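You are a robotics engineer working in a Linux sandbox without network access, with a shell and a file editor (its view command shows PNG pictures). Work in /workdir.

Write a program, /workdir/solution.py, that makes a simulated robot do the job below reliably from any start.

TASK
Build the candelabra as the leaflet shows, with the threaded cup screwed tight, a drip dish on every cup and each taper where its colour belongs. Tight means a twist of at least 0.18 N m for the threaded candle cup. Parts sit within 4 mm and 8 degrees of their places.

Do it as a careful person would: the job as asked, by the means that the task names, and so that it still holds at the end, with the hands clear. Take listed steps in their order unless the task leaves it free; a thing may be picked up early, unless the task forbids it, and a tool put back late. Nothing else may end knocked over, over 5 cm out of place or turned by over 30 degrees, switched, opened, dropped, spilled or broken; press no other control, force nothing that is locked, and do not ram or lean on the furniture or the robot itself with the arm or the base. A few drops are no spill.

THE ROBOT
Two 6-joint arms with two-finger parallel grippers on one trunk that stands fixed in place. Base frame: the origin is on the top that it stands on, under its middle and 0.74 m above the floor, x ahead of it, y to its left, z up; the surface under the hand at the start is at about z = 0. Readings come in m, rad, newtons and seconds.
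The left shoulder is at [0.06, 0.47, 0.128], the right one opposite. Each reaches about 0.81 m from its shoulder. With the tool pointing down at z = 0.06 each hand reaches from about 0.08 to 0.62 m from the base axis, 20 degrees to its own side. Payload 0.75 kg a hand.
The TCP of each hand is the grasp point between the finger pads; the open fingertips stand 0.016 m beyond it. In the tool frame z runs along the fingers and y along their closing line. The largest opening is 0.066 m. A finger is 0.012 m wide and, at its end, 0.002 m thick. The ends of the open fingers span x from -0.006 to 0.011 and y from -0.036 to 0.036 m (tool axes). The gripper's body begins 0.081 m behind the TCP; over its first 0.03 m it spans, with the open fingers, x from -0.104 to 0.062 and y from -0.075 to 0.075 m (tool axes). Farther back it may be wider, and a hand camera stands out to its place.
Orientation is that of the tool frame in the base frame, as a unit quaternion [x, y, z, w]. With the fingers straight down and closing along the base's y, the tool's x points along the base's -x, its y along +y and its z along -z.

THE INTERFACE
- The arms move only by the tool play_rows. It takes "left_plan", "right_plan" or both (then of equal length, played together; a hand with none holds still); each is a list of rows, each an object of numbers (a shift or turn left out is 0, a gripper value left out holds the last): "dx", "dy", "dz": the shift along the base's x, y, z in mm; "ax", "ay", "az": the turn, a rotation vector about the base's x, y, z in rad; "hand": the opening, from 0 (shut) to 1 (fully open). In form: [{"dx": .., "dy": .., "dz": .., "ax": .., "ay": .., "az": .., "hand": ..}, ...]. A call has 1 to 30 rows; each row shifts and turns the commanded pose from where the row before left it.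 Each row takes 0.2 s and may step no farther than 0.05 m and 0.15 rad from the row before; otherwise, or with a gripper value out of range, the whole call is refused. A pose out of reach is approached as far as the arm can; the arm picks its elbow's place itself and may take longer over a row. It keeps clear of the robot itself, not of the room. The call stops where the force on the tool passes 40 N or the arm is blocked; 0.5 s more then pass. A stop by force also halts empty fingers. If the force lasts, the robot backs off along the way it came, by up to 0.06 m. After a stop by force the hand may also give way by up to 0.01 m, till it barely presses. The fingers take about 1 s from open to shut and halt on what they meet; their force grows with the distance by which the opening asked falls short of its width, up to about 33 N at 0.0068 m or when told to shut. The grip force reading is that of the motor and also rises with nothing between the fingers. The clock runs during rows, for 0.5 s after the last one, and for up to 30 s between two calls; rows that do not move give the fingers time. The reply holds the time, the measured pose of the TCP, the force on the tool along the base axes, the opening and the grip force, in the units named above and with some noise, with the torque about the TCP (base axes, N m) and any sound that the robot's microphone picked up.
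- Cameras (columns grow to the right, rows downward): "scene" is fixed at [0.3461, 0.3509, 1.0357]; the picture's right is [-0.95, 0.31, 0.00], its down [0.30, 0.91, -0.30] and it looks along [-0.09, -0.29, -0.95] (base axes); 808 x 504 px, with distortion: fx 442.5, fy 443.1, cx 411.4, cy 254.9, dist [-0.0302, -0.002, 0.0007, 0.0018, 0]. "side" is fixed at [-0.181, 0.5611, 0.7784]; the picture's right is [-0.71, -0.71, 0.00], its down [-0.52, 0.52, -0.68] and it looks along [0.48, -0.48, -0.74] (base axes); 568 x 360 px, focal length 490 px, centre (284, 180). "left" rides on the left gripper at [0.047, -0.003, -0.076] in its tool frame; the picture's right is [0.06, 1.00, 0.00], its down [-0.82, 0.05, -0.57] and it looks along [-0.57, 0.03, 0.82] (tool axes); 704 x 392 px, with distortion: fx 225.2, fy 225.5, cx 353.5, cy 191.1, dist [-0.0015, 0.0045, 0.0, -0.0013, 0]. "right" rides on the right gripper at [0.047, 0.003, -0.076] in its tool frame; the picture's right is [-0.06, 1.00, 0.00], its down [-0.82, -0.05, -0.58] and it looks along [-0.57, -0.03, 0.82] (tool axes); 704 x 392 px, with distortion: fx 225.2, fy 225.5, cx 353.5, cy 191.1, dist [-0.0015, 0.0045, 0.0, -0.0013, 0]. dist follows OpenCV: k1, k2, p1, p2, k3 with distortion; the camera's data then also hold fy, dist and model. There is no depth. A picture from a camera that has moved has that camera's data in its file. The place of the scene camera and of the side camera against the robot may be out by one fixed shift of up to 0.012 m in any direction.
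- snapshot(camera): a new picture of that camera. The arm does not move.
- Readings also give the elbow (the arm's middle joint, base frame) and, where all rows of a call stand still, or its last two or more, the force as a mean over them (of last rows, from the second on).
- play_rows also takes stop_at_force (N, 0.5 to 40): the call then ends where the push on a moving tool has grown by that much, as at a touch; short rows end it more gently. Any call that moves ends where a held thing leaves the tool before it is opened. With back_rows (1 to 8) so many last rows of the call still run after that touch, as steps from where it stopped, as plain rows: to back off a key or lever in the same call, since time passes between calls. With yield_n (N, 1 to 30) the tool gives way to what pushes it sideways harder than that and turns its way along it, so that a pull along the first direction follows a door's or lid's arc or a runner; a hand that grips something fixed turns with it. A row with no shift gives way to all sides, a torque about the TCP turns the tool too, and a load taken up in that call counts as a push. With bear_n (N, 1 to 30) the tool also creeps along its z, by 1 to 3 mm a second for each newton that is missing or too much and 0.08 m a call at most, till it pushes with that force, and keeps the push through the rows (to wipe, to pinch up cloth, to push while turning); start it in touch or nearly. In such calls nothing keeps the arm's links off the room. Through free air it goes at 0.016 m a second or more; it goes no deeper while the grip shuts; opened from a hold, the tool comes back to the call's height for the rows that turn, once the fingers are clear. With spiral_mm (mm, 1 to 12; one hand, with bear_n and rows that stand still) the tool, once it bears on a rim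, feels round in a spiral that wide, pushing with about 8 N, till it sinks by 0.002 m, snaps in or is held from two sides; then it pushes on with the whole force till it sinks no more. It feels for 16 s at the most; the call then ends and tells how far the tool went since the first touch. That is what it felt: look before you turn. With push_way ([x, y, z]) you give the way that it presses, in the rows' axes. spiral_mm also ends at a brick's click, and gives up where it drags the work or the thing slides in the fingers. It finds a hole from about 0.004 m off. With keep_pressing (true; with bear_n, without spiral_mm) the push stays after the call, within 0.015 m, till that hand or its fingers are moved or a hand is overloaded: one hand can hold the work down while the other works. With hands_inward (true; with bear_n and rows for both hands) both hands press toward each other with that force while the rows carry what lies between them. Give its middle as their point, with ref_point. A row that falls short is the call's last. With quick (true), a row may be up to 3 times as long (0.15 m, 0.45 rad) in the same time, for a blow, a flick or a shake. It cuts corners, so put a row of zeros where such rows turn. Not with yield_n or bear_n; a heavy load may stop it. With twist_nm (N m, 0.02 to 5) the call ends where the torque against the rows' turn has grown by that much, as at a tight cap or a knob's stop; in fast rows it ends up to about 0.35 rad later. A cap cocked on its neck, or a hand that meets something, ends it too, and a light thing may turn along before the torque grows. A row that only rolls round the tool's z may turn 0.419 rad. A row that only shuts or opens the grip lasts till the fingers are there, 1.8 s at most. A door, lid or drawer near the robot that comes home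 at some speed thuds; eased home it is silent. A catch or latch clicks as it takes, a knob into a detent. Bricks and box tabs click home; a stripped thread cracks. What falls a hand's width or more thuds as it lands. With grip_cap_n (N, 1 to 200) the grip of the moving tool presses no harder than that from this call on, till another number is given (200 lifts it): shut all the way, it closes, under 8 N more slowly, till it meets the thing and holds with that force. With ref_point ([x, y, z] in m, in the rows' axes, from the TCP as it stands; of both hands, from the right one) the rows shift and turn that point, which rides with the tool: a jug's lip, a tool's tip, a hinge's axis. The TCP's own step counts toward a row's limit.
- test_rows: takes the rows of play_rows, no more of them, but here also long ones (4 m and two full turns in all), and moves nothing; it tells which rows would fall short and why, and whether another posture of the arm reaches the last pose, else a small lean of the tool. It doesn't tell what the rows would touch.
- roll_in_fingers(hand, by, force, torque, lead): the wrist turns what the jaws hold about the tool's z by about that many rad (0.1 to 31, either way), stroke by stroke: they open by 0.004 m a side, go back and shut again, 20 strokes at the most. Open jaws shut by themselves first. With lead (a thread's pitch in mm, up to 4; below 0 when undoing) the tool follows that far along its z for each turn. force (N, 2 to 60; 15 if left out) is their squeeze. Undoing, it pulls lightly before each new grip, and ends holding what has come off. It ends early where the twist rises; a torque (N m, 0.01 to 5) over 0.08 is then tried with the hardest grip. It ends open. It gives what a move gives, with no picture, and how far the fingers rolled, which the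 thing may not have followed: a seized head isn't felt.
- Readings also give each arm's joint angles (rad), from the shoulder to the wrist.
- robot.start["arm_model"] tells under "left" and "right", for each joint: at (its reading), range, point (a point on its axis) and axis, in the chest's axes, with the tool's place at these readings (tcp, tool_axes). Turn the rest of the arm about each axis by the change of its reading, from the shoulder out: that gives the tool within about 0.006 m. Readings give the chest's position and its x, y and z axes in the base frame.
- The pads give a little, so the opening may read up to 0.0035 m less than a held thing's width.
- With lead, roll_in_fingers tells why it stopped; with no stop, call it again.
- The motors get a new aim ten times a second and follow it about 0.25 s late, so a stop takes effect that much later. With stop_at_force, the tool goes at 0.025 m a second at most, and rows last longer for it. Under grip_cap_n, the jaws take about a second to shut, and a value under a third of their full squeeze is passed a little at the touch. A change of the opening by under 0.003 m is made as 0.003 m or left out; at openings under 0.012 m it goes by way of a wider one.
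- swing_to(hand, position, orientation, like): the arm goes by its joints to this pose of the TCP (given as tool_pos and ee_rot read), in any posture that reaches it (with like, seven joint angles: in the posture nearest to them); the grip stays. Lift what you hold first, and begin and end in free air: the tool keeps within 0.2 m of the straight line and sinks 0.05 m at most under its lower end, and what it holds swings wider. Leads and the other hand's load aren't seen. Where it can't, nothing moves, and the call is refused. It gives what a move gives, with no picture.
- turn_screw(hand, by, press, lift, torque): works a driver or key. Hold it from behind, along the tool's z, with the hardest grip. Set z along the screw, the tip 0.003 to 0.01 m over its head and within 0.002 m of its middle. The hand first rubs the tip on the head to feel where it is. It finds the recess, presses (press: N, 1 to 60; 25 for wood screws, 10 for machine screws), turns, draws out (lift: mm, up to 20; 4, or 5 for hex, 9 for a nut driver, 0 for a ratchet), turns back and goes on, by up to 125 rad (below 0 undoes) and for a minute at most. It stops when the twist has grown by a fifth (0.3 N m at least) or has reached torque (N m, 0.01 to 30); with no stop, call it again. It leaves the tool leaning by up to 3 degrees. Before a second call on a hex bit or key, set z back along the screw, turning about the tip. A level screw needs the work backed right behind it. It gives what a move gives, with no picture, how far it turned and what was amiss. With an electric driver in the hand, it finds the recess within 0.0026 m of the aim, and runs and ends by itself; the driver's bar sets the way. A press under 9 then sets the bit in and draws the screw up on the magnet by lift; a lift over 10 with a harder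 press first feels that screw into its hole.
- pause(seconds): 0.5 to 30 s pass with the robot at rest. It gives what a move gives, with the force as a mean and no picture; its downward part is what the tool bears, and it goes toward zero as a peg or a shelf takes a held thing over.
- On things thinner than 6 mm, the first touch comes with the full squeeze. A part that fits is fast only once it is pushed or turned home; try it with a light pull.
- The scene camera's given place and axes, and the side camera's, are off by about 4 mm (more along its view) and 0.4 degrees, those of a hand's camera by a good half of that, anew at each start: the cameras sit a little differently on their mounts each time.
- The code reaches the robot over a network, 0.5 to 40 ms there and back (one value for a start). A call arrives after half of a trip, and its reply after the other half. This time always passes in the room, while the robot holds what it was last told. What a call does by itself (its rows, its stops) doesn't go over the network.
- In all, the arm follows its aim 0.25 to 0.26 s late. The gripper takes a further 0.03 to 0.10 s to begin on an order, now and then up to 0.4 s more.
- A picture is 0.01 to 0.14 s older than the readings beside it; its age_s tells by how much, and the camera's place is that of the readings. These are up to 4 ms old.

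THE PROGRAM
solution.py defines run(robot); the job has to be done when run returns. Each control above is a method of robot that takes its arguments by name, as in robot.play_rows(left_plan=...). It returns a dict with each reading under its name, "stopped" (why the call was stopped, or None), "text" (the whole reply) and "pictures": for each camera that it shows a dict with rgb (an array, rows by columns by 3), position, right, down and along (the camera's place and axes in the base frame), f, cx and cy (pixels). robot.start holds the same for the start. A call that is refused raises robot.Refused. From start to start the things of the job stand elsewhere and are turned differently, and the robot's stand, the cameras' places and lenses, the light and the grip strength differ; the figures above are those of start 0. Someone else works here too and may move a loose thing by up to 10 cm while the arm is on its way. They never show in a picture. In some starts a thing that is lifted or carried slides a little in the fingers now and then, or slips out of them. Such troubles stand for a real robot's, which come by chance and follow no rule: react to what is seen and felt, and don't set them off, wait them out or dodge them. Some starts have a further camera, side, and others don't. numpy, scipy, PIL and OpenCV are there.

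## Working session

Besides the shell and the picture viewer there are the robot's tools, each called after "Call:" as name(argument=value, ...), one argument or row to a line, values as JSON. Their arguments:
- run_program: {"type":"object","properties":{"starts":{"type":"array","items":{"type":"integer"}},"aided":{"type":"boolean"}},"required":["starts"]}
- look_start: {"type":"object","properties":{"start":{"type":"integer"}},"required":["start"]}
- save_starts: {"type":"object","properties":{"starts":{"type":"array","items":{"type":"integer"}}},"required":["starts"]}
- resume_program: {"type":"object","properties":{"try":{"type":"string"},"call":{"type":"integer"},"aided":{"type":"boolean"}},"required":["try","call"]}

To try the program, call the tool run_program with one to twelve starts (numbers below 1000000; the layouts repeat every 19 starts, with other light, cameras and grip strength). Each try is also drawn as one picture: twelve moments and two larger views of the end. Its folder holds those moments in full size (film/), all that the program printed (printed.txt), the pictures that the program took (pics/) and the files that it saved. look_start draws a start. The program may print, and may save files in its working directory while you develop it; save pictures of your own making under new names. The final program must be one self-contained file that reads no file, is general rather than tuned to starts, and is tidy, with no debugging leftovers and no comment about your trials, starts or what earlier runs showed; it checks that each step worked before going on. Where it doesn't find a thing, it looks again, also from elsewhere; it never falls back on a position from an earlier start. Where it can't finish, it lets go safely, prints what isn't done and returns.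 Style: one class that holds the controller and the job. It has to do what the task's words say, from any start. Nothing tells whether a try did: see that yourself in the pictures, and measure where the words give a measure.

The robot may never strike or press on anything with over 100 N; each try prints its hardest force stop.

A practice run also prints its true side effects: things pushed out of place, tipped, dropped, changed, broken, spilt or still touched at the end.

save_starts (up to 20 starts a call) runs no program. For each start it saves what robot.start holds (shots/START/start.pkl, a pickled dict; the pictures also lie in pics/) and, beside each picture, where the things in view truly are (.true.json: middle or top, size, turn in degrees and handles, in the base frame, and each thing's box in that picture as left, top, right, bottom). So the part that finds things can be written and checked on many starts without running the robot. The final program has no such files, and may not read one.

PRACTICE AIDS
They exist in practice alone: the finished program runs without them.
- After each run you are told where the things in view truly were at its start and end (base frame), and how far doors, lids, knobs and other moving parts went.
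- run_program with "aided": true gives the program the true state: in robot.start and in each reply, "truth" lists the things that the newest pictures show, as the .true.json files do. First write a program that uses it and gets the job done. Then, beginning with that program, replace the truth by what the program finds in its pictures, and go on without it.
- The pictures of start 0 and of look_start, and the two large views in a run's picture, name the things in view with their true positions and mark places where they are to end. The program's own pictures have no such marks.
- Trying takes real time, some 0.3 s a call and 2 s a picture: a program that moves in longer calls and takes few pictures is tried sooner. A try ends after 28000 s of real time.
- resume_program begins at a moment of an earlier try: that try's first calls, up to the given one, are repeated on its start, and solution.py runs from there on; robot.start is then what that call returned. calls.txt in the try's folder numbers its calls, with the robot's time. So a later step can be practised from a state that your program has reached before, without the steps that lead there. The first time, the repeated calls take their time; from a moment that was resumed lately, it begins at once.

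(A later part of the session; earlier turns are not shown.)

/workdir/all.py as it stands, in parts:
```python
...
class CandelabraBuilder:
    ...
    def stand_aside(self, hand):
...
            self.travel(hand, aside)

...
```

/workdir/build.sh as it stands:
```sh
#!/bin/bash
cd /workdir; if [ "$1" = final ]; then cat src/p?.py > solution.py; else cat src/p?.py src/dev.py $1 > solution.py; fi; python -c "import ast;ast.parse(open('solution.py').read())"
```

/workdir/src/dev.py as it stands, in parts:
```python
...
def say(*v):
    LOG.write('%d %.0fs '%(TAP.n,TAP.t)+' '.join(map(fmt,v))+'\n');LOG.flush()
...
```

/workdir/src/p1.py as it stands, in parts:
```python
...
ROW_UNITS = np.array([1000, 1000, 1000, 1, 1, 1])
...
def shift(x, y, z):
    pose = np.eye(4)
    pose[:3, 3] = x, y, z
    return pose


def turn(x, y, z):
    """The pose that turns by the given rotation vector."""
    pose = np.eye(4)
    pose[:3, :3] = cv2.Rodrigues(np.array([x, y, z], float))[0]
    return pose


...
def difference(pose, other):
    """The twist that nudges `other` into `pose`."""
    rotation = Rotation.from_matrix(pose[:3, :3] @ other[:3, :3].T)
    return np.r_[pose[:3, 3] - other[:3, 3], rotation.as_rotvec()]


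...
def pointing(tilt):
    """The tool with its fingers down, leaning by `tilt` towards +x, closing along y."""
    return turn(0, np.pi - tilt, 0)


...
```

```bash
        self.play(hand, poses, touching=True)

    def rise(self, hand, height):
        """Lifts the tool straight up, as far as the arm's reach allows."""
        while height > 5 * MM and self.angles_for(hand, shift(0, 0, height) @ self.pose_of(hand))[2] < 0.35:
            height -= 5 * MM
        self.glide(hand, shift(0, 0, height) @ self.pose_of(hand))

    def set_opening(self, hand, opening):
        self.play(hand, [hand.command], opening, touching=True, grip_cap_n=GRIP_FORCE)

    def travel(self, hand, tool, opening=None):
        """Takes the tool to a pose by a way that keeps clear of everything known."""
        postures = self.free_way(hand, self.angles_for(hand, tool), opening)
        if postures is None:
            raise RuntimeError(f"the {hand.name} arm has no free way")
        hand.free_height = 0.0
        self.follow(hand, postures, opening=opening)
        hand.free_height = tool[2, 3]

    # Planning.

    def layout(self):
        """The kind and pose of everything that isn't in a hand, by id."""
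        return {id(thing): (thing.kind, self.pose_of(thing)) for thing in [*self.known(), self.trunk]
                if self.lineage(thing)[-1].kind != "hand"}

    @staticmethod
    def obstacles(layout, without=None, extra=np.zeros((0, 3))):
        clouds = [moved(pose, shape_of(kind).cloud) for key, (kind, pose) in layout.items() if key != id(without)]
        return cKDTree(np.vstack([extra, *clouds]), balanced_tree=False)

    def other(self, hand):
        return self.hands[hand is self.hands[0]]

    def arm_shell(self, hand):
        """Points on the outside of an arm as it stands."""
        tool, points, _ = self.true_chain(hand)
        spheres = np.vstack([placed(tool, hand_spheres(66)), link_spheres(points)])
        return np.vstack([spheres[:, :3] + spheres[:, 3:] * way for way in (*np.eye(3), *-np.eye(3))])

    def free_way(self, hand, goal, opening):
        """Postures, one to a row, that lead to the goal without touching anything."""
        obstacles = self.obstacles(self.layout(), extra=self.arm_shell(self.other(hand)))
        spheres = hand_spheres(max(int(hand.gap / MM), opening or 0))
        for thing in self.known():
            if self.lineage(thing)[-1] is hand:
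                cloud = moved(inverse(self.pose_of(hand)) @ self.pose_of(thing), shape_of(thing.kind).cloud[::4])
                spheres = np.vstack([spheres, np.c_[cloud, np.zeros(len(cloud))]])
        errors = hand.joint_errors @ self.state[hand.index][:BASE.start]

        def room(angles):
            tool, points, _ = arm_chain(hand.shoulder, angles + errors)
            return clearance(obstacles, np.vstack([placed(tool, spheres), link_spheres(points)]))

        start, random = hand.angles, np.random.default_rng(0)
        ends = [arm_chain(hand.shoulder, angles)[0] for angles in (start, goal)]
        ways = [[start, goal]]
        for scale in np.linspace(0.2, 1.0, 120):
            lifts = random.normal([0, 0, 0.1, 0, 0, 0], [0.07, 0.07, 0.06, 0.15, 0.15, 0.15], (2, 6)) * scale
            vias = [arm_angles(hand.shoulder, nudged(end, lift)) for end, lift in zip(ends, lifts)]
            vias.append(arm_angles(hand.shoulder, nudged(arm_chain(hand.shoulder, (start + goal) / 2)[0], lifts.sum(axis=0))))
            ways += [[start, *chosen, goal] for chosen in (vias[:1], vias[1:2], vias[2:], vias[:2])
                     if all(strain(hand, via) < np.inf for via in chosen)]
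        ways.sort(key=lambda way: sum(self.rows_between(*leg) for leg in zip(way, way[1:])))
        rooms = room(start), room(goal)
        for wanted in (0.03, 0.018, 0.01):
            for way in ways:
                postures = np.vstack([np.linspace(before, after, int(self.rows_between(before, after)) + 2)[1:]
                                      for before, after in zip(way, way[1:])])
                checks = np.vstack([postures[:-1], (postures + np.vstack([start, postures[:-1]])) / 2])
                if all(room(angles) > min(wanted, *(end - 3 * MM + 0.004 * self.rows_between(angles, fixed)
                                                    for end, fixed in zip(rooms, (start, goal))))
                       for angles in random.permutation(checks)):
                    return list(postures)
        return None

    @staticmethod
    def rows_between(before, after):
        """Enough rows for a move of the joints that no row is too long or turns too far."""
        step = np.abs(after - before)
        return max(np.linalg.norm(step * [0.65, 0.65, 0.5, 0.15, 0.2, 0]) / 0.04, np.linalg.norm(step) / 0.095)

    @staticmethod
    def best_pose(hand, kind, pose, grasp, lift, obstacles):
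        """The cost and the tool's pose of the best way round to hold a part so, with room to lift it."""
        options = []
        for spin in spins_of(kind):
            tool = pose @ spin @ grasp.pose
            if abs(tool[2, 1]) < (0.14 if grasp.level else 0.8) and tool[2, 2] < -0.45:
                options.append((sum(strain(hand, arm_angles(hand.shoulder, shift(0, 0, z) @ tool)) for z in (0, lift)), tool))
        best, spheres = (np.inf, None), hand_spheres(grasp.opening)
        for cost, tool in sorted(options, key=lambda option: option[0]):
            if cost >= best[0]:
                break
            links = link_spheres(arm_chain(hand.shoulder, arm_angles(hand.shoulder, tool))[1])
            room = clearance(obstacles, np.vstack([*(placed(shift(0, 0, z) @ tool, spheres) for z in (0, lift / 2, lift)),
                                                   links]), floor=-7 * MM)
            if room > 3 * MM and placed(tool, spheres)[spheres[:, 3] > 0, 2].min() > 16 * MM:
                best = min(best, (cost + 3 * np.exp(-room / (4 * MM)), tool), key=lambda option: option[0])
        return best

    def transfer(self, part, source, target, lift, layout, seating=False):
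        """The best way to take a part from one pose to another with one hand, if there is any."""
        before = self.obstacles({**layout, id(part): (part.kind, source)})
        after = self.obstacles(layout, without=part)
        purpose = "screw" if seating and part.kind == "cup" else "carry" if source[2, 2] > 0.9 else "turn"
        best = Record(cost=np.inf)
        for grasp in grasps_of(part.kind, purpose):
            for hand in self.hands:
                if grasp.dislike >= best.cost or max(np.linalg.norm(pose[:3, 3] - hand.shoulder) for pose in (source, target)) > 0.8:
                    continue
                first, take = self.best_pose(hand, part.kind, source, grasp, HOVER, before)
                if grasp.dislike + first / 2 < best.cost:
                    second, give = self.best_pose(hand, part.kind, target, grasp, lift, after)
                    if grasp.dislike + first / 2 + second < best.cost:
                        best = Record(cost=grasp.dislike + first / 2 + second, hand=hand, part=part, source=source,
                                      grasp=grasp, take=take, target=give @ inverse(take) @ source, seating=seating)
        return best if best.cost < np.inf else None

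    def free_spots(self, part, layout):
        """Places on the table with room around them for a part, those that both hands reach first."""
        obstacles = self.obstacles(layout, without=part)
        spots = np.stack(np.meshgrid(np.arange(0.1, 0.5, 0.02), np.arange(-0.44, 0.45, 0.02), [0]), axis=-1).reshape(-1, 3)
        flat = cKDTree(obstacles.data[obstacles.data[:, 2] < 0.3, :2])
        room = flat.query(spots[:, :2])[0] - np.abs(shape_of(part.kind).vertices[:, :2]).max()
        reaches = np.array([np.linalg.norm(spots[:, :2] - hand.shoulder[:2], axis=1) for hand in self.hands])
        cost = np.maximum(reaches.max(axis=0), 0.52) + 3 * np.maximum(0.07 - room, 0)
        cost[(room < 0.025) | (reaches.min(axis=0) < 0.24)] = np.inf
        chosen = []
        while len(chosen) < 10 and cost.min() < np.inf:
            chosen.append(spots[cost.argmin()])
            cost[np.linalg.norm(spots - chosen[-1], axis=1) < 0.07] = np.inf
        return [shift(*spot) for spot in chosen]

    def stands(self, part, layout, tilt=0):
        """Poses in which a part may be set down at free spots, leaning by `tilt` degrees."""
        rest = grounded(part.kind, turn(tilt * DEGREE, 0, 0))
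        yaws = range(0, 360, 45) if tilt else range(0, 180, 45) if part.kind.endswith("arm") else (0,)
        return [spot @ turn(0, 0, yaw * DEGREE) @ rest for spot in self.free_spots(part, layout) for yaw in yaws]

    def routes(self, part, source, target, lift, layout):
        """Transfers that bring a part to its seat by way of the table, or at least a turn nearer to upright."""
        options, lasts = [], []
        for stand in self.stands(part, layout):
            last = self.transfer(part, stand, target, lift, layout, seating=True)
            first = last and self.transfer(part, source, stand, HOVER, layout)
            lasts += [last] if last else []
            options += [[first, last]] if first else []
            if len(options) == 3:
                break
        if lasts and not options and source[2, 2] < 0.9:
            for tilt in (20, RESTS[part.kind][part.kind != "cup"]):
                for stand in self.stands(part, layout, tilt)[:40]:
                    first = self.transfer(part, source, stand, HOVER, layout)
                    if first and (tilt < 45 or any(self.transfer(part, stand, last.source, HOVER, layout) for last in lasts[:3])):
                        options.append([first, lasts[0]])
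                    if len(options) == 3:
                        break
                if options:
                    break
        return min(options, key=lambda route: sum(leg.cost for leg in route), default=None)
E
cat > src/p6.py <<'E'

    def leaflet_steps(self):
        """What goes where, in the leaflet's order; `entry` is how far above its seat a part meets its holder."""
        def step(kind, holder, place, entry, play, colour=None):
            lift = entry + (34 if holder is self.post and kind != "cup" else 20)
            return Record(kind=kind, colour=colour, holder=holder, place=place, entry=entry * MM, lift=lift * MM,
                          play=play * MM, part=None)

        long_arm, short_arm, cup = (self.named(kind)[0] for kind in ("long arm", "short arm", "cup"))
        steps = [step("long arm", self.post, np.eye(4), 68, 1.2),
                 step("bead", self.post, shift(0, 0, 18 * MM), 50, 1.0),
                 step("short arm", self.post, shift(0, 0, 42 * MM) @ turn(0, 0, np.pi / 2), 26, 1.2),
                 step("collar", self.post, shift(0, 0, 60 * MM), 8, 1.0),
                 step("cup", self.post, shift(0, 0, 70 * MM), 12, 0.6)]
        cups = [(long_arm, 110, "blue"), (long_arm, -110, "blue"), (short_arm, 80, "pink"), (short_arm, -80, "pink"),
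                (cup, 0, "cream")]
        steps += [step("dish", holder, shift(x * MM, 0, 20 * MM), 26, 0.65) for holder, x, _ in cups]
        return steps + [step("taper", holder, shift(x * MM, 0, 22 * MM), 24, 0.45, colour) for holder, x, colour in cups]

    def best_route(self, step, layout, used):
        """The cheapest route for any of the loose parts that suit a step."""
        seat = layout[id(step.holder)][1] @ step.place
        parts = [part for part in self.named(step.kind, step.colour) if id(part) in layout and id(part) not in used]
        direct = [self.transfer(part, layout[id(part)][1], seat, step.lift, layout, seating=True) for part in parts]
        routes = [[leg] for leg in direct if leg]
        routes = routes or [self.routes(part, layout[id(part)][1], seat, step.lift, layout) for part in parts]
        return min(filter(None, routes), key=lambda route: sum(leg.cost for leg in route), default=None)

    def rehearse(self, layout, limit):
        """The cost of all steps that are left, gone through in the mind; infinite if one can't be done."""
        layout, cost = dict(layout), 0
        used = {id(thing) for thing in self.things if self.is_built(thing)}
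        for step in (step for step in self.steps if step.part is None):
            route = self.best_route(step, layout, used)
            if route is None:
                return np.inf
            used.add(id(route[-1].part))
            around = self.obstacles({key: entry for key, entry in layout.items() if key not in used})
            room = around.query(moved(route[-1].target, shape_of(step.kind).cloud), distance_upper_bound=0.1)[0].min()
            cost += sum(leg.cost + 2 for leg in route) + 30 * np.exp(-room / (8 * MM))
            if cost >= limit or room < 10 * MM:
                return np.inf
            layout[id(route[-1].part)] = step.kind, route[-1].target
        return cost

    # Finding things.

    @staticmethod
    def lookout(hand, inward, radius, height):
        """A pose with the fingers down, `inward` degrees round from straight ahead of the shoulder."""
        way = -np.sign(hand.shoulder[1]) * inward * DEGREE
        return shift(*hand.shoulder[:2], height) @ turn(0, 0, way) @ shift(radius, 0, 0) @ pointing(0)

    def stand_aside(self, hand):
        aside = self.lookout(hand, -30, 0.19, 0.28)
        if np.linalg.norm((self.pose_of(hand) - aside)[:3, 3]) > 0.05:
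            self.travel(hand, aside)

    def take_turn(self, hand):
        """Clears the other hand out of the way."""
        self.stand_aside(self.other(hand))

    def viewpoints(self, hand, point, distance):
        """Poses from which the hand's camera sees a point well, with the fingertips `distance` short of it."""
        obstacles, options = self.obstacles(self.layout()), []
        for azimuth in range(0, 360, 20):
            for tilt in (10, 27, 45):
                tool = shift(*point) @ turn(0, 0, azimuth * DEGREE) @ pointing(tilt * DEGREE) @ shift(0, 0, -FINGERTIP - distance)
                cost = strain(hand, arm_angles(hand.shoulder, tool)) + ((tilt - 27) / 25) ** 2
                if cost < np.inf and clearance(obstacles, placed(tool, hand_spheres(66))) > 0.02:
                    options.append((cost, tool))
        return [tool for _, tool in sorted(options, key=lambda option: option[0])]

    def calibrate_camera(self, hand, view):
        """Finds where a hand's camera sits from the fingertips that it shows."""
        tips = [self.new_body(finger.kind + "tip", hand, finger.local, colour="dark") for finger in hand.fingers]
        for _ in range(3):
            for tip in tips:
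                self.confirm(view, tip, {None: screen(shape_of(tip.kind), np.eye(4))})

    def scan(self, camera, least=0.62):
        """Takes a picture, and searches it for what is missing."""
        view, leaflet = self.view_of(camera), self.named("leaflet")[0]
        self.study(view)
        fit = view.fits.get(id(leaflet))
        if fit is not None and not fit.good:
            local, leaflet.local = leaflet.local, None
            self.claim(view, least)
            leaflet.local = local if leaflet.local is None else leaflet.local
        else:
            self.claim(view, least)
        return view

    def survey(self):
        """Looks the table over with all cameras."""
        for hand in self.hands:
            self.stand_aside(hand)
        for camera in self.fixed_cameras:
            self.scan(camera)
        for hand in self.hands:
            for inward in (20, 70):
                self.travel(hand, self.lookout(hand, inward, 0.22, 0.27))
                self.calibrate_camera(hand, self.scan(hand.camera))
            self.stand_aside(hand)

    def lacking(self):
        return [thing for thing in self.missing() if thing.kind not in ("leaflet", "rack")]

    def cameras_for_search(self):
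        """Brings one camera after the other into place: near where a thing was last seen, then all over the table."""
        places = [thing.last_seen * [1, 1, 0] for thing in self.lacking() if thing.last_seen is not None]
        for hand in self.hands:
            if any(np.linalg.norm(self.pose_of(hand)[:2, 3] - place[:2]) < 0.15 for place in places):
                yield hand.camera
        for hand in self.hands:
            self.stand_aside(hand)
        yield from self.fixed_cameras
        for place in places + [np.array([x, y, 0]) for x in (0.2, 0.45) for y in (-0.3, 0, 0.3)]:
            for hand in self.hands:
                for tool in self.viewpoints(hand, place + [0, 0, 0.1], 0.12)[:1]:
                    if self.part_in(hand) is None:
                        self.take_turn(hand)
                        self.travel(hand, tool)
                        yield hand.camera

    def search(self):
        """Looks for the parts that are missing till all are found, the second time round in any attitude."""
        for least in (0.62, 0.52):
            for camera in self.cameras_for_search() if self.lacking() else ():
                self.scan(camera, least)
                if not self.lacking():
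                    return
            for thing in self.lacking():
                thing.fallen = True

    def find_post_turn(self):
        """Looks at the square post from close by with both hands to learn how it is turned."""
        for hand in self.hands:
            for tool in self.viewpoints(hand, moved(self.pose_of(self.post), [0, 0, 0.075]), 0.04)[:1]:
                self.take_turn(hand)
                self.travel(hand, tool)
                view = self.look(hand, self.foot)
                if not self.post_turn_known():
                    self.fit_post_turn(view)
        if not self.post_turn_known():
            raise RuntimeError("the post can't be seen")
        self.arranged = False

    def fit_post_turn(self, view):
        """Tries all turns of the post, judged by the long arm once that is on it."""
        witness = self.steps[0].part or self.post
        screens = [faces for key, faces in self.screens(view).items() if key not in (id(witness), id(self.post))]
        pose, jacobian = self.seen_from(view.camera, self.foot)
        prior = carry(88 * MM * pose[:3, 2]) @ jacobian
        prior = prior @ self.covariance @ prior.T + both(pose) @ np.diag(spread(0.3, 0.3, 0, 5) ** 2) @ both(pose).T
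        fits = [align(view, colour_map(view, "brass"), shape_of(witness.kind),
                      pose @ shift(0, 0, 88 * MM) @ turn(0, 0, yaw * DEGREE), prior, screens) for yaw in range(0, 180, 9)]
        best = max(filter(None, fits), key=lambda fit: fit.support, default=None)
        if best:
            yaw = np.arctan2(*(inverse(pose) @ best.pose)[1::-1, 0])
            self.attach(self.post, self.foot, self.pose_of(self.foot) @ shift(0, 0, 88 * MM) @ turn(0, 0, yaw), spread(0, spin=5))
            self.confirm(view, witness)

    # The job.

    def arrange(self):
        """Chooses how the arms go on the square post; moves the foot if the job can't be done where it stands."""
        layout, foot = self.layout(), self.pose_of(self.foot)
        built = [id(thing) for thing in self.things if self.is_built(thing)]
        around = self.obstacles({key: entry for key, entry in layout.items() if key not in built})
        offsets = [np.zeros(3)] + [radius * way for radius in (0.04, 0.08, 0.13) for way in ring(1, 0, 12)]
        offsets.sort(key=lambda offset: np.linalg.norm(offset) + 0.6 * np.linalg.norm((foot[:3, 3] + offset)[:2] - BEST_STAND))
        for offset in [np.zeros(3)] + [offset for offset in offsets if offset.any()]:
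            stand, leg = shift(*offset) @ foot, None
            there = {key: (kind, shift(*offset) @ pose if key in built else pose) for key, (kind, pose) in layout.items()}
            if offset.any():
                if around.query(moved(stand, shape_of("foot").cloud))[0].min() < 15 * MM:
                    continue
                leg = self.shifting(offset, layout)
            screwing = [self.best_pose(hand, "cup", stand @ shift(0, 0, 158 * MM), grasps_of("cup", "screw")[0],
                                       self.steps[4].lift, self.obstacles(there))[0] for hand in self.hands]
            if offset.any() and leg is None or min(screwing) > 3:
                continue
            best, chosen = np.inf, None
            for quarter in (0,) if self.steps[0].part else (0, 1):
                post = there[id(self.post)][1] @ turn(0, 0, quarter * np.pi / 2)
                cost = self.rehearse({**there, id(self.post): ("post", post)}, best)
                self.note("arrange", offset, quarter, cost, min(screwing))
                if cost < best:
                    best, chosen = cost, quarter
            if chosen is not None:
                self.post.local = self.post.local @ turn(0, 0, chosen * np.pi / 2)
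                if leg:
                    self.pick(leg)
                    self.set_down(leg)
                break
        self.arranged = True

    def shifting(self, offset, layout):
        """The best way to move the foot by an offset without turning it."""
        foot, obstacles, best = self.pose_of(self.foot), self.obstacles(layout), Record(cost=np.inf)
        for grasp in grasps_of("foot", "carry"):
            for hand in self.hands:
                cost, take = self.best_pose(hand, "foot", foot, grasp, HOVER, obstacles)
                if take is not None:
                    cost += sum(strain(hand, arm_angles(hand.shoulder, shift(*offset + [0, 0, z]) @ take)) for z in (0, HOVER))
                if grasp.dislike + cost < best.cost:
                    best = Record(cost=grasp.dislike + cost, hand=hand, part=self.foot, source=foot, grasp=grasp, take=take,
                                  target=shift(*offset) @ foot, seating=False)
        return best if best.cost < np.inf else None

    def pick(self, leg):
        """Takes a part and lifts it."""
        hand, part = leg.hand, leg.part
        self.take_turn(hand)
        self.travel(hand, shift(0, 0, HOVER) @ leg.take, leg.grasp.opening)
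        self.loosen(part, self.doubt_about(part, 1))
        for height in (20 * MM, 0):
            self.look(hand, part)
            change = difference(self.pose_of(part), leg.source)
            if np.linalg.norm(change[:3]) > 12 * MM:
                raise RuntimeError(f"the {part.kind} has moved")
            self.reach(hand, shift(0, 0, height) @ self.pose_of(part) @ inverse(leg.source) @ leg.take)
        self.set_opening(hand, 0)
        hand.grasp = leg.grasp
        self.note("grip", part.kind, hand.gap * 1000)
        if not self.holds(hand):
            self.let_go(hand)
            self.loosen(part, self.doubt_about(part, 5))
            raise RuntimeError(f"the fingers missed the {part.kind}")
        held = inverse(self.pose_of(hand)) @ self.pose_of(part)
        held[1, 3] -= moved(inverse(leg.take) @ leg.source, leg.grasp.point)[1] * 0 + moved(held, inverse(leg.source)[:3] @ leg.take @ inverse(leg.grasp.pose) @ [*leg.grasp.point, 1])[1]
        self.attach(part, hand, self.pose_of(hand) @ held, np.array([1.2 * MM, 0.4 * MM, 1.2 * MM, 1.5 * DEGREE, 2 * DEGREE, 1.5 * DEGREE]))
        self.rise(hand, HOVER)
        self.look(hand, part)

    def let_go(self, hand):
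        opening, hand.grasp = hand.grasp.opening - 4, None
        self.set_opening(hand, opening)

    def tool_for(self, hand, pose):
        """The tool's pose at which the held part has the given one."""
        return pose @ inverse(self.pose_of(self.part_in(hand))) @ self.pose_of(hand)

    def set_down(self, leg):
        """Sets the held part down on the table."""
        hand, part = leg.hand, leg.part
        self.travel(hand, self.tool_for(hand, shift(0, 0, HOVER) @ leg.target))
        self.loosen(part, self.doubt_about(part, 0.7))
        self.look(hand, part)
        self.reach(hand, self.tool_for(hand, shift(0, 0, 8 * MM) @ leg.target))
        self.sink(hand, (self.pose_of(part) - leg.target)[2, 3] + 2.5 * MM)
        self.note("down", difference(self.pose_of(part), leg.target))
        rest = shift(*(self.pose_of(part) - leg.target)[:2, 3], 0) @ leg.target
        self.let_go(hand)
        if part is self.foot:
            rest = self.pose_of(part)
            rest = shift(*rest[:2, 3], 0) @ turn(0, 0, np.arctan2(*rest[1::-1, 0]))
            self.loosen(self.post, spread(0, spin=3))
        self.attach(part, None, rest, self.resting_spread(part, rest, 3, 3))
        part.fallen = part.fallen or part.kind == "cup"
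        if 0.5 < rest[2, 2] < 0.98:
            self.lose(part)
        self.rise(hand, HOVER)
        if part.local is not None:
            self.look(hand, part)

    def put_aside(self, hand):
        """Sets down what a hand holds at a free spot, as upright as it can."""
        part, layout = self.part_in(hand), self.layout()
        grasp = Record(**{**vars(hand.grasp), "pose": inverse(self.pose_of(part)) @ self.pose_of(hand)})
        obstacles = self.obstacles(layout)
        for tilt in (0, *RESTS.get(part.kind, ())):
            for stand in self.stands(part, layout, tilt):
                tool = self.best_pose(hand, part.kind, stand, grasp, HOVER, obstacles)[1]
                if tool is not None:
                    return self.set_down(Record(hand=hand, part=part, target=tool @ inverse(grasp.pose)))
        raise RuntimeError(f"there is no room to set the {part.kind} down")

    def seat(self, leg, step):
        """Brings the held part to its seat and lets go of it there."""
        hand, part, holder = leg.hand, leg.part, step.holder
        place = inverse(leg.frame) @ leg.target

        def seat(height):
            return self.pose_of(holder) @ shift(0, 0, height) @ place

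        def miss(height):
            return difference(seat(height), self.pose_of(part))

        self.travel(hand, self.tool_for(hand, seat(step.lift)))
        self.loosen(part, self.doubt_about(part, 0.7))
        self.loosen(self.foot, spread(1.5))
        self.look(hand, part, holder)
        self.reach(hand, self.tool_for(hand, seat(step.entry + 12 * MM)), 2 * MM)
        for attempt in range(12):
            self.line_up(hand, step, seat)
            self.sink(hand, 5 * MM - miss(step.entry)[2])
            self.note("lowered", miss(step.entry))
            self.loosen(part, self.doubt_about(part, 0.5))
            self.loosen(self.foot, spread(0.5))
            self.look(hand, part, holder)
            self.note("entered", miss(step.entry))
            if miss(step.entry)[2] > 2.8 * MM or part.kind == "cup":
                break
            self.trim(hand, [0, 0, 8 * MM])
        else:
            raise RuntimeError(f"the {part.kind} doesn't go into its place")
        if part.kind == "cup":
            self.tighten(hand)
        else:
            for _ in range(8):
                error = miss(0)
                self.note("down", error)
                if error[2] > -0.8 * MM:
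                    break
                self.sink(hand, min(1.2 * MM - error[2], 20 * MM), 0.6 * error[:2])
            self.loosen(part, self.doubt_about(part, 0.5))
            self.look(hand, part, holder)
            self.note("seated", miss(0))
        self.let_go(hand)
        self.attach(part, holder, seat(0), spread(0.6, 0.6, 1.5, 2 * part.kind.endswith("arm")))
        self.loosen(self.foot, spread(1.5))
        self.loosen(self.post, spread(0, spin=1.5))
        step.part = part
        self.rise(hand, HOVER)
        self.look(hand, part)
        self.note("left", miss(0))

    def line_up(self, hand, step, seat):
        """Steers the held part by eye till it hangs just over the place where it meets its holder."""
        part = self.part_in(hand)

        def miss():
            return difference(seat(step.entry + 3.5 * MM), self.pose_of(part))

        def lined_up():
            return np.hypot(*miss()[:2]) < step.play and abs(miss()[2]) < 2 * MM

        for _ in range(10):
            self.look(hand, part, step.holder)
            error = miss()
            self.note("line", error)
            if np.hypot(*error[3:5]) > 2.5 * DEGREE or np.hypot(*error[:2]) > 4 * MM or (
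                    abs(error[5]) > 2 * DEGREE and part.kind.endswith("arm")):
                self.glide(hand, self.tool_for(hand, seat(step.entry + 8 * MM)), step=4 * MM)
            elif lined_up():
                return
            for _ in range(5):
                self.trim(hand, 0.7 * miss()[:3])
                self.note("   trim", miss())
                if lined_up():
                    break
        raise RuntimeError(f"the {part.kind} can't be lined up")

    def tighten(self, hand):
        grasp, hand.grasp = hand.grasp, None
        for _ in range(4):
            reply = self.robot.roll_in_fingers(hand=hand.name, by=25, force=15, torque=TIGHTENING_TORQUE, lead=1.25)
            self.accept(hand, reply)
            self.note(reply["text"])
            if reply["stopped"]:
                break
        hand.command, hand.grasp = hand.reading, grasp

    def note(self, *values):
        pass

    def recover(self):
        """Gets the hands up and empty after something went wrong."""
        for hand in self.hands:
            if self.pose_of(hand)[2, 3] < hand.free_height - 10 * MM:
                self.rise(hand, hand.free_height - self.pose_of(hand)[2, 3])
        for hand in self.hands:
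            if self.part_in(hand):
                self.search()
                self.take_turn(hand)
                self.put_aside(hand)

    def advance(self, step):
        """Does a step, or the next thing on the way to it."""
        self.recover()
        self.search()
        if self.foot.local is None:
            raise RuntimeError("the foot isn't found")
        if not self.post_turn_known():
            self.find_post_turn()
        if not self.arranged:
            self.arrange()
        route = self.best_route(step, self.layout(), {id(other.part) for other in self.steps})
        if route is None:
            self.arranged = False
            raise RuntimeError(f"no {step.kind} can be brought to its place")
        leg = route[0]
        leg.frame = self.pose_of(step.holder)
        self.note("leg", step.kind, leg.hand.name, len(route), leg.cost, np.degrees(np.arccos(-leg.take[2, 2])))
        self.pick(leg)
        if leg.seating:
            self.seat(leg, step)
        else:
            self.set_down(leg)

    def work(self):
        for step in self.steps:
            for _ in range(8):
                if step.part is None:
                    try:
                        self.advance(step)
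                    except RuntimeError as trouble:
                        print(f"Trouble: {trouble}.")
                        self.note("TROUBLE", trouble)
            if step.part is None:
                return

    def build(self):
        self.survey()
        self.work()
        self.recover()
        for hand in self.hands:
            self.stand_aside(hand)


def run(robot):
    CandelabraBuilder(robot).build()
E
cat > e_2.py <<'E'
from ed import *
sub('p1','TIGHTENING_TORQUE','BEST_STAND = (0.29, 0.03)  # where both hands reach all round the candelabra\nTIGHTENING_TORQUE')
between('p4','    def look(','    def doubt_about','''    def look(self, hand, *wanted):
        """Takes a picture with a hand's camera, which has to show the wanted things about where they should be."""
        view = self.view_of(hand.camera)
        roots = [self.foot if self.is_built(thing) else thing for thing in wanted]
        self.study(view, roots)
        for thing, root in zip(wanted, roots):
            for doubt in (3, 9):
                if not self.shows(view, thing):
                    self.loosen(root, self.doubt_about(root, doubt))
                    self.study(view, [root])
            if not self.shows(view, thing) and root.parent is None:
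                self.mirages.append((root.kind, self.pose_of(root)[:3, 3]))
                self.lose(root)
                raise RuntimeError(f"the {root.kind} isn't where it was")
        return view

''')
sub('p4','''        return self.lineage(thing)[-1] is self.foot''','''        return any(body is self.foot for body in self.lineage(thing))''')
sub('p6','''        held[1, 3] -= moved(inverse(leg.take) @ leg.source, leg.grasp.point)[1] * 0 + moved(held, inverse(leg.source)[:3] @ leg.take @ inverse(leg.grasp.pose) @ [*leg.grasp.point, 1])[1]
''','''        held[1, 3] -= moved(held @ inverse(leg.source) @ leg.take @ inverse(leg.grasp.pose), leg.grasp.point)[1]
''')
E
python e_2.py
cat > src/dev.py <<'E'


# ---- development tail
import pickle, time, traceback, os
def fmt(v):
    if isinstance(v,np.ndarray) and v.shape==(6,): return '[%.1f %.1f %.1f | %.1f %.1f %.1f]'%(*(v[:3]*1000),*np.degrees(v[3:]))
    if isinstance(v,np.ndarray): return str(np.round(v,3).tolist())
    return '%.2f'%v if isinstance(v,float) else str(v)
LOG=open('log.txt','w');RESUME=None
class Tap:
    def __init__(s,robot): s.r=robot;s.start=robot.start;s.n=0;s.t=0;s.Refused=robot.Refused;s.calls=[];s.last=None
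    def __getattr__(s,name):
        def call(**kw):
            s.n+=1;r=getattr(s.r,name)(**kw);s.t=r.get('time_s',s.t);s.last=r
            s.calls.append((s.n,name,kw,{k:v for k,v in r.items() if k!='pictures'}))
            return r
        return call
def say(*v):
    LOG.write('%d %.0fs '%(TAP.n,TAP.t)+' '.join(map(fmt,v))+'\n');LOG.flush()
class Dev(CandelabraBuilder):
    def note(s,*v): s.flush();say(*v)
    def dump(s): return {k:x for k,x in s.__dict__.items() if k not in('robot','pending')}
    def view_of(s,camera):
        s.flush();v=super().view_of(camera);pic=dict(TAP.last['pictures'][camera.kind]);pic['rgb']=cv2.imencode('.png',pic['rgb'])[1]
        pickle.dump((s.dump(),camera,pic,TAP.last.get('truth')),open('look%03d.pkl'%TAP.n,'wb'));s.pending=(TAP.n,v,TAP.last.get('truth'));return v
    def flush(s):
        if not getattr(s,'pending',None): return
        n,v,T=s.pending;s.pending=None
        LOG.write('   look %d %s: '%(n,v.camera.kind)+' '.join('%s%s%.0f'%(t.kind[:3],'+' if v.fits[id(t)].good else '!',v.fits[id(t)].agreement*100) for t in s.things if v.fits.get(id(t)))+(' MISSING '+','.join(t.kind for t in s.missing()) if s.missing() else '')+'\n')
    def play(s,*a,**k): s.flush();return super().play(*a,**k)
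    def advance(s,step):
        pickle.dump(s.dump(),open('chk%03d.pkl'%TAP.n,'wb'));say('CHK',step.kind);return super().advance(step)
def run(robot):
    global TAP
    TAP=Tap(robot);t0=time.time();c0=time.process_time()
    try:
        if RESUME:
            b=Dev.__new__(Dev);d=pickle.load(open(RESUME[0],'rb'));b.__dict__.update(d[0] if isinstance(d,tuple) else d);b.robot=TAP;TAP.n=RESUME[1];b.survey=lambda:None
            del b.survey;AGAIN(b)
        else: b=Dev(TAP);MAIN(b)
        b.flush()
    except Exception: say(traceback.format_exc());print(traceback.format_exc()[-600:])
    pickle.dump(TAP.calls,open('calls.pkl','wb'));pickle.dump(b.dump(),open('end.pkl','wb'))
    say('real %.0f cpu %.0f'%(time.time()-t0,time.process_time()-c0))
def MAIN(b): b.build()
def AGAIN(b): b.work();b.recover();[b.stand_aside(h) for h in b.hands]
E
cat > a13.py <<'E'
from dv import *
LEAF=pickle.load(open('leaf.pkl','rb'))
def true_builder(s):
    d=pickle.load(open(f'shots/{s}/start.pkl','rb'));b=CandelabraBuilder(Record(start=d));T=truth(s)
    for th in b.things:
        c=[t for t in T if t['name']==tname(th)]
        if not c: continue
        t=c[0];T.remove(t);P=turn(0,0,t['yaw']*DEGREE)@(turn(0,-np.pi/2,0) if t['tilt']>45 else np.eye(4));P[:3,3]=t['centre']-P[:3,2]*t['size'][2]/2
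        if th.kind=='taper':
            P[2,3]=.008
            if th.colour=='cream': b.attach(b.named('rack')[0],None,shift(0,0,-.008)@P,np.zeros(6))
        b.attach(th,None,P,np.zeros(6))
    if s in LEAF and s not in(0,9,15,18): b.attach(b.named('leaflet')[0],None,LEAF[s],np.zeros(6))
    return b
if __name__=='__main__':
  for s in eval(sys.argv[1]):
    b=true_builder(s);out=[];t0=time.time();b.note=lambda *v:out.append('%s q%d %.1f scr%.1f;'%(np.round(v[1][:2]*100).tolist(),*v[2:]))
    b.pick=lambda l:None;b.set_down=lambda l:b.attach(b.foot,None,l.target,np.zeros(6));b.arrange()
    L=b.layout();used=set();out.append('%.0fs\n    '%(time.time()-t0))
    for st in b.steps:
        r=b.best_route(st,L,used)
        out.append(st.kind[:2]+':'+('+'.join('%s%.0f/%.1f'%(l.hand.name[0],np.degrees(np.arccos(-l.grasp.pose[2,2]))*np.sign(l.grasp.pose[2,0]),l.cost) for l in r) if r else 'XXXX'))
        p=r[-1].part if r else [p for p in b.named(st.kind,st.colour) if id(p) not in used][0]
        L[id(p)]=(st.kind,L[id(st.holder)][1]@st.place);used.add(id(p))
    print(s,' '.join(out),flush=True)
E
./build.sh && python -c "import dv" && (timeout 550 python a13.py 'range(0,19,2)' > v/a.txt 2>&1 & timeout 550 python a13.py 'range(1,19,2)' > v/b.txt 2>&1; wait; cat v/a.txt v/b.txt | cut -c1-260)
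```

```text
0 [0.0, 0.0] q0 55.7 scr0.5; [0.0, 0.0] q1 55.0 scr0.5; 23s
     lo:l-15/1.1 be:r-27/1.5 sh:l-15/1.5 co:l-15/1.0 cu:l-55/1.9+l-0/0.7 di:r-15/0.9 di:l-15/0.7 di:r-40/2.2 di:r-27/3.9 di:r-27/1.6 ta:r-27/0.6 ta:r-27/1.3+l-27/0.5 ta:r-40/1.3 ta:r-40/1.9 ta:r-40/1.4
2 [0.0, 0.0] q0 58.5 scr0.6; [0.0, 0.0] q1 inf scr0.6; 29s
     lo:l-15/1.4 be:l-15/1.2 sh:l-15/0.8 co:l-15/0.9 cu:l90/3.8+l-0/1.4 di:l-15/0.9 di:r-27/2.2 di:l-27/1.7 di:r-15/1.1 di:r-40/1.9 ta:l-27/0.6 ta:r-27/1.5 ta:l-40/1.6 ta:r-27/0.5 ta:r-40/1.4
4 [0.0, 0.0] q0 54.9 scr0.5; [0.0, 0.0] q1 inf scr0.5; 39s
     lo:l-15/1.2 be:l-15/0.6 sh:l-15/1.2 co:l-15/0.6 cu:l45/1.8+l-0/0.8 di:r-15/0.9 di:l-15/1.0 di:l-40/3.4 di:r-27/2.3 di:r-52/2.8 ta:r-27/0.5 ta:l-40/1.3 ta:r-40/1.8 ta:r-40/1.4 ta:r-40/1.3
6 [0.0, 0.0] q0 53.5 scr0.9; [0.0, 0.0] q1 inf scr0.9; 21s
     lo:l-27/1.4 be:l-27/0.9 sh:l-27/2.7 co:l-27/1.2 cu:l-45/2.1+r-0/2.3 di:r-15/1.4 di:r-15/0.8 di:r-15/1.0 di:r-15/1.8 di:l-40/2.8 ta:r-27/0.9 ta:r-27/0.4 ta:r-27/0.5 ta:r-27/0.6 ta:r-27/0.5
8 [4.0, 0.0] q0 55.9 scr1.1; [4.0, 0.0] q1 54.2 scr1.1; 24s
     lo:l-15/1.4 be:l-27/1.1 sh:l-15/1.4 co:l-27/1.1 cu:l45/2.0+l-0/1.3 di:l-15/0.7 di:r-27/1.8 di:l-40/1.9 di:r-27/1.1 di:r-27/1.5 ta:l-27/0.7 ta:r-27/1.3 ta:l-40/1.7 ta:r-27/0.6 ta:r-40/1.4
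10 [0.0, 0.0] q0 inf scr2.1; [0.0, 0.0] q1 55.3 scr2.1; 14s
     lo:l-27/1.0 be:l-27/0.9 sh:l-15/1.8 co:l-15/1.2 cu:l55/1.8+r-0/2.4 di:l-15/0.7 di:r-15/0.8 di:r-27/2.3 di:r-40/2.7 di:r-40/2.9 ta:r-40/1.5 ta:r-27/0.5 ta:r-27/1.0 ta:r-27/0.5 ta:r-27/0.6
12 [0.0, 0.0] q0 55.5 scr1.6; [0.0, 0.0] q1 inf scr1.6; 13s
     lo:l-15/1.2 be:l-15/0.8 sh:l-15/0.8 co:l-15/0.6 cu:l-45/1.9+l-0/1.9 di:l-27/1.9 di:r-27/1.2 di:l-27/1.7 di:r-27/0.9 di:r-40/1.5 ta:r-52/3.0 ta:r-27/0.8 ta:r-52/2.8 ta:r-27/0.8 ta:r-40/1.6
14 [-3.0, 2.0] q0 inf scr2.0; [-3.0, 2.0] q1 inf scr2.0; [-8.0, 0.0] q0 inf scr1.2; [-8.0, 0.0] q1 inf scr1.2; [-2.0, 3.0] q0 inf scr1.8; [-2.0, 3.0] q1 inf scr1.8; [-7.0, 4.0] q0 inf scr0.6; [-7.0, 4.0] q1 inf scr0.6; [-4.0, 7.0] q0 inf scr0.5; [-4.0, 7.0] q1
     lo:l-27/1.0 be:l-27/0.7 sh:l-27/1.0 co:l-27/0.7 cu:XXXX di:r-27/0.9 di:l-15/0.8 di:l-27/2.6 di:r-27/1.2 di:r-40/1.5 ta:r-27/0.5 ta:XXXX ta:r-52/2.7 ta:r-40/1.2 ta:r-52/2.3
16 [0.0, 0.0] q0 inf scr0.7; [0.0, 0.0] q1 inf scr0.7; [2.0, 3.0] q0 inf scr1.0; [2.0, 3.0] q1 inf scr1.0; [0.0, 4.0] q0 inf scr1.3; [0.0, 4.0] q1 inf scr1.3; [-2.0, 3.0] q0 inf scr1.5; [-2.0, 3.0] q1 inf scr1.5; [3.0, -2.0] q0 inf scr0.4; [3.0, -2.0] q1 inf s
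     lo:l-27/2.2 be:l-27/1.6 sh:l-15/2.4+l-27/2.9 co:l-27/1.9 cu:l-55/2.1+r-0/1.6 di:r-15/0.8 di:l-40/2.0 di:r-27/1.2 di:r-15/2.4 di:XXXX ta:r-27/0.5 ta:l-27/0.8 ta:r-27/0.4 ta:r-27/1.2 ta:r-27/0.5
18 [0.0, 0.0] q0 inf scr0.7; [0.0, 0.0] q1 inf scr0.7; [2.0, 3.0] q0 inf scr2.3; [2.0, 3.0] q1 inf scr2.3; [0.0, 4.0] q0 inf scr2.0; [0.0, 4.0] q1 inf scr2.0; [-2.0, 3.0] q0 inf scr1.5; [-2.0, 3.0] q1 inf scr1.5; [-3.0, 2.0] q0 inf scr1.2; [-3.0, 2.0] q1 inf s
     lo:l-15/2.3 be:l-27/1.3 sh:l-27/1.4 co:l-27/1.0 cu:XXXX di:r-15/1.0 di:r-27/1.9 di:r-15/1.7 di:r-15/1.0 di:r-27/1.2 ta:r-27/0.5 ta:l-27/1.5 ta:l-27/0.5 ta:r-27/0.4 ta:XXXX
1 [0.0, 0.0] q0 inf scr0.5; [0.0, 0.0] q1 inf scr0.5; [-2.0, -3.0] q0 inf scr0.8; [-2.0, -3.0] q1 inf scr0.8; [-3.0, -2.0] q0 inf scr0.5; [-3.0, -2.0] q1 inf scr0.5; [-0.0, -4.0] q0 inf scr1.2; [-0.0, -4.0] q1 59.5 scr1.2; 39s
     lo:l-15/1.7 be:l-15/0.7 sh:l-15/1.0 co:l-15/0.6 cu:l-90/3.6+l-0/2.6 di:r-15/0.9 di:l-27/1.1 di:r-40/2.1 di:r-27/2.7 di:r-40/2.0 ta:r-27/0.4 ta:r-52/4.2 ta:r-40/1.2 ta:r-27/1.3 ta:r-40/1.2
3 [0.0, 4.0] q0 inf scr0.8; [0.0, 4.0] q1 56.3 scr0.8; 27s
     lo:l-15/1.2 be:l-52/3.3 sh:l-15/1.2 co:l-15/0.9 cu:l45/1.2+l-0/1.2 di:l-15/1.6 di:r-15/0.8 di:r-27/2.0 di:r-40/2.4 di:r-27/1.1 ta:r-40/3.4 ta:r-27/0.4 ta:r-27/1.0 ta:r-40/1.3 ta:r-40/1.1
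5 [0.0, 0.0] q0 62.3 scr0.3; [0.0, 0.0] q1 inf scr0.3; 29s
     lo:l-15/0.9 be:l-15/2.2 sh:l-27/1.8 co:l-15/0.9 cu:l45/1.2+l-0/1.1 di:l-27/1.5 di:r-15/1.0 di:l-40/2.6 di:r-52/3.9 di:r-40/2.3 ta:l-27/0.7 ta:r-27/0.6 ta:l-40/1.2 ta:r-52/2.6 ta:r-52/2.5
7 [0.0, 0.0] q0 inf scr0.7; [0.0, 0.0] q1 inf scr0.7; [3.0, -2.0] q0 inf scr0.7; [3.0, -2.0] q1 inf scr0.7; [4.0, 0.0] q0 inf scr0.5; [4.0, 0.0] q1 inf scr0.5; [3.0, 2.0] q0 inf scr0.4; [3.0, 2.0] q1 inf scr0.4; [2.0, 3.0] q0 inf scr0.4; [2.0, 3.0] q1 inf scr0
     lo:XXXX be:r-40/2.2 sh:l-15/1.6 co:l-15/1.0 cu:XXXX di:l-27/0.9 di:r-15/1.1 di:r-27/3.6 di:r-27/2.0 di:r-52/2.8 ta:l-27/0.7 ta:r-27/0.6 ta:l-40/1.3 ta:r-40/1.2 ta:r-40/1.4
9 [0.0, 0.0] q0 inf scr0.7; [0.0, 0.0] q1 inf scr0.7; [-2.0, 3.0] q0 inf scr1.3; [-2.0, 3.0] q1 inf scr1.3; [-3.0, 2.0] q0 inf scr0.8; [-3.0, 2.0] q1 inf scr0.8; [-4.0, 0.0] q0 inf scr0.6; [-4.0, 0.0] q1 inf scr0.6; [0.0, 8.0] q0 inf scr1.9; [0.0, 8.0] q1 inf 
     lo:l-27/1.9 be:l-27/0.8 sh:l-27/1.8 co:r-27/1.4 cu:XXXX di:l-27/1.1 di:r-15/0.9 di:r-15/1.5 di:r-15/1.2 di:r-27/0.9 ta:r-27/0.9 ta:r-27/0.4 ta:r-27/0.6 ta:r-27/0.5 ta:r-27/0.4
11 [0.0, 0.0] q0 inf scr0.2; [0.0, 0.0] q1 inf scr0.2; [2.0, -3.0] q0 55.9 scr0.3; [2.0, -3.0] q1 inf scr0.3; 40s
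     lo:l-15/1.1 be:l-40/1.9 sh:l-15/1.0 co:r-27/2.1 cu:l45/1.4+l-0/0.5 di:l-27/1.5 di:l-27/1.8 di:r-27/0.8 di:l-40/2.5 di:r-40/2.8 ta:l-27/0.9 ta:r-40/2.0 ta:r-27/0.7 ta:l-27/0.6 ta:r-40/2.4
```

```bash
cd /workdir && cat > m4.py <<'E'
def MAIN(b):
    import re
    for h in b.hands:
        s=-np.sign(h.shoulder[1]);b.stand_aside(h)
    for h in b.hands:
        s=-np.sign(h.shoulder[1])
        for r in (.15,.25,.35,.45,.55):
          for z,tilt in ((.02,0),(.02,.5),(.2,0),(.2,.5)):
            if h.name=='right' and tilt: continue
            W=np.arange(.9,2.3,.05);P=[shift(*h.shoulder[:2],z)@turn(0,0,s*w)@shift(r,0,0)@pointing(tilt) for w in W]
            rows=[dict(zip(("dx","dy","dz","ax","ay","az"),map(float,difference(a,c)*ROW_UNITS))) for c,a in zip([h.command]+P,P)]
            t=b.robot.test_rows(**{h.name+'_plan':rows})['text'];say(h.name,r,z,tilt,t[:400].replace('\n',' '))
E
./build.sh m4.py
```

```text
(no output)
```

Call:
run_program(
  starts=[7],
  aided=true,
)

```text
start 7: the program ran to its end; ended at 15 s after 33 calls; force stops 0; side effects: none; picture: runs/017_start7/film.png
truly, at the start (base frame, m): candelabra foot middle [0.229, 0.065, 0.085], turned 91.0 degrees; long candelabra arm middle [0.013, 0.217, 0.023], turned -65.0 degrees; china bead middle [0.086, -0.015, 0.012], turned 13.0 degrees; short candelabra arm middle [0.15, 0.278, 0.023], turned -109.0 degrees; china collar middle [0.337, 0.184, 0.005], turned -133.0 degrees; drip dish middle [0.133, -0.116, 0.006], turned -58.0 degrees; blue taper middle [0.383, -0.025, 0.068], turned 18.0 degrees; drip dish middle [0.174, -0.215, 0.006], turned 128.0 degrees; blue taper middle [0.43, -0.174, 0.068], turned 18.0 degrees; drip dish middle [0.236,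 -0.062, 0.006], turned 152.0 degrees; pink taper middle [0.446, -0.223, 0.068], turned 18.0 degrees; drip dish middle [0.313, -0.345, 0.006], turned -179.0 degrees; pink taper middle [0.399, -0.075, 0.068], turned 18.0 degrees; drip dish middle [0.374, 0.091, 0.006], turned -139.0 degrees; cream taper middle [0.414, -0.124, 0.068], turned 18.0 degrees; threaded candle cup middle [0.419, 0.47, 0.019], turned 153.0 degrees
truly, at the end (base frame, m): candelabra foot middle [0.229, 0.065, 0.085], turned 91.0 degrees; long candelabra arm middle [0.013, 0.217, 0.023], turned -65.0 degrees; china bead middle [0.086, -0.015, 0.012], turned 13.0 degrees; short candelabra arm middle [0.15, 0.278, 0.023], turned -109.0 degrees; china collar middle [0.337, 0.184, 0.005], turned -133.0 degrees; drip dish middle [0.133, -0.116, 0.006], turned -58.0 degrees; blue taper middle [0.383, -0.025, 0.068], turned 18.0 degrees; drip dish middle [0.174, -0.215, 0.006], turned 128.0 degrees; blue taper middle [0.43, -0.174, 0.068], turned 18.0 degrees; drip dish middle [0.236, -0.062, 0.006], turned 152.0 degrees; pink taper middle [0.446, -0.223, 0.068], turned 18.0 degrees; drip dish middle [0.313, -0.345, 0.006], turned -179.0 degrees; pink taper middle [0.399, -0.075, 0.068], turned 18.0 degrees; drip dish middle [0.374, 0.091, 0.006], turned -139.0 degrees; cream taper middle [0.414, -0.124, 0.068], turned 18.0 degrees; threaded candle cup middle [0.419, 0.47, 0.019], turned 153.0 degrees
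```

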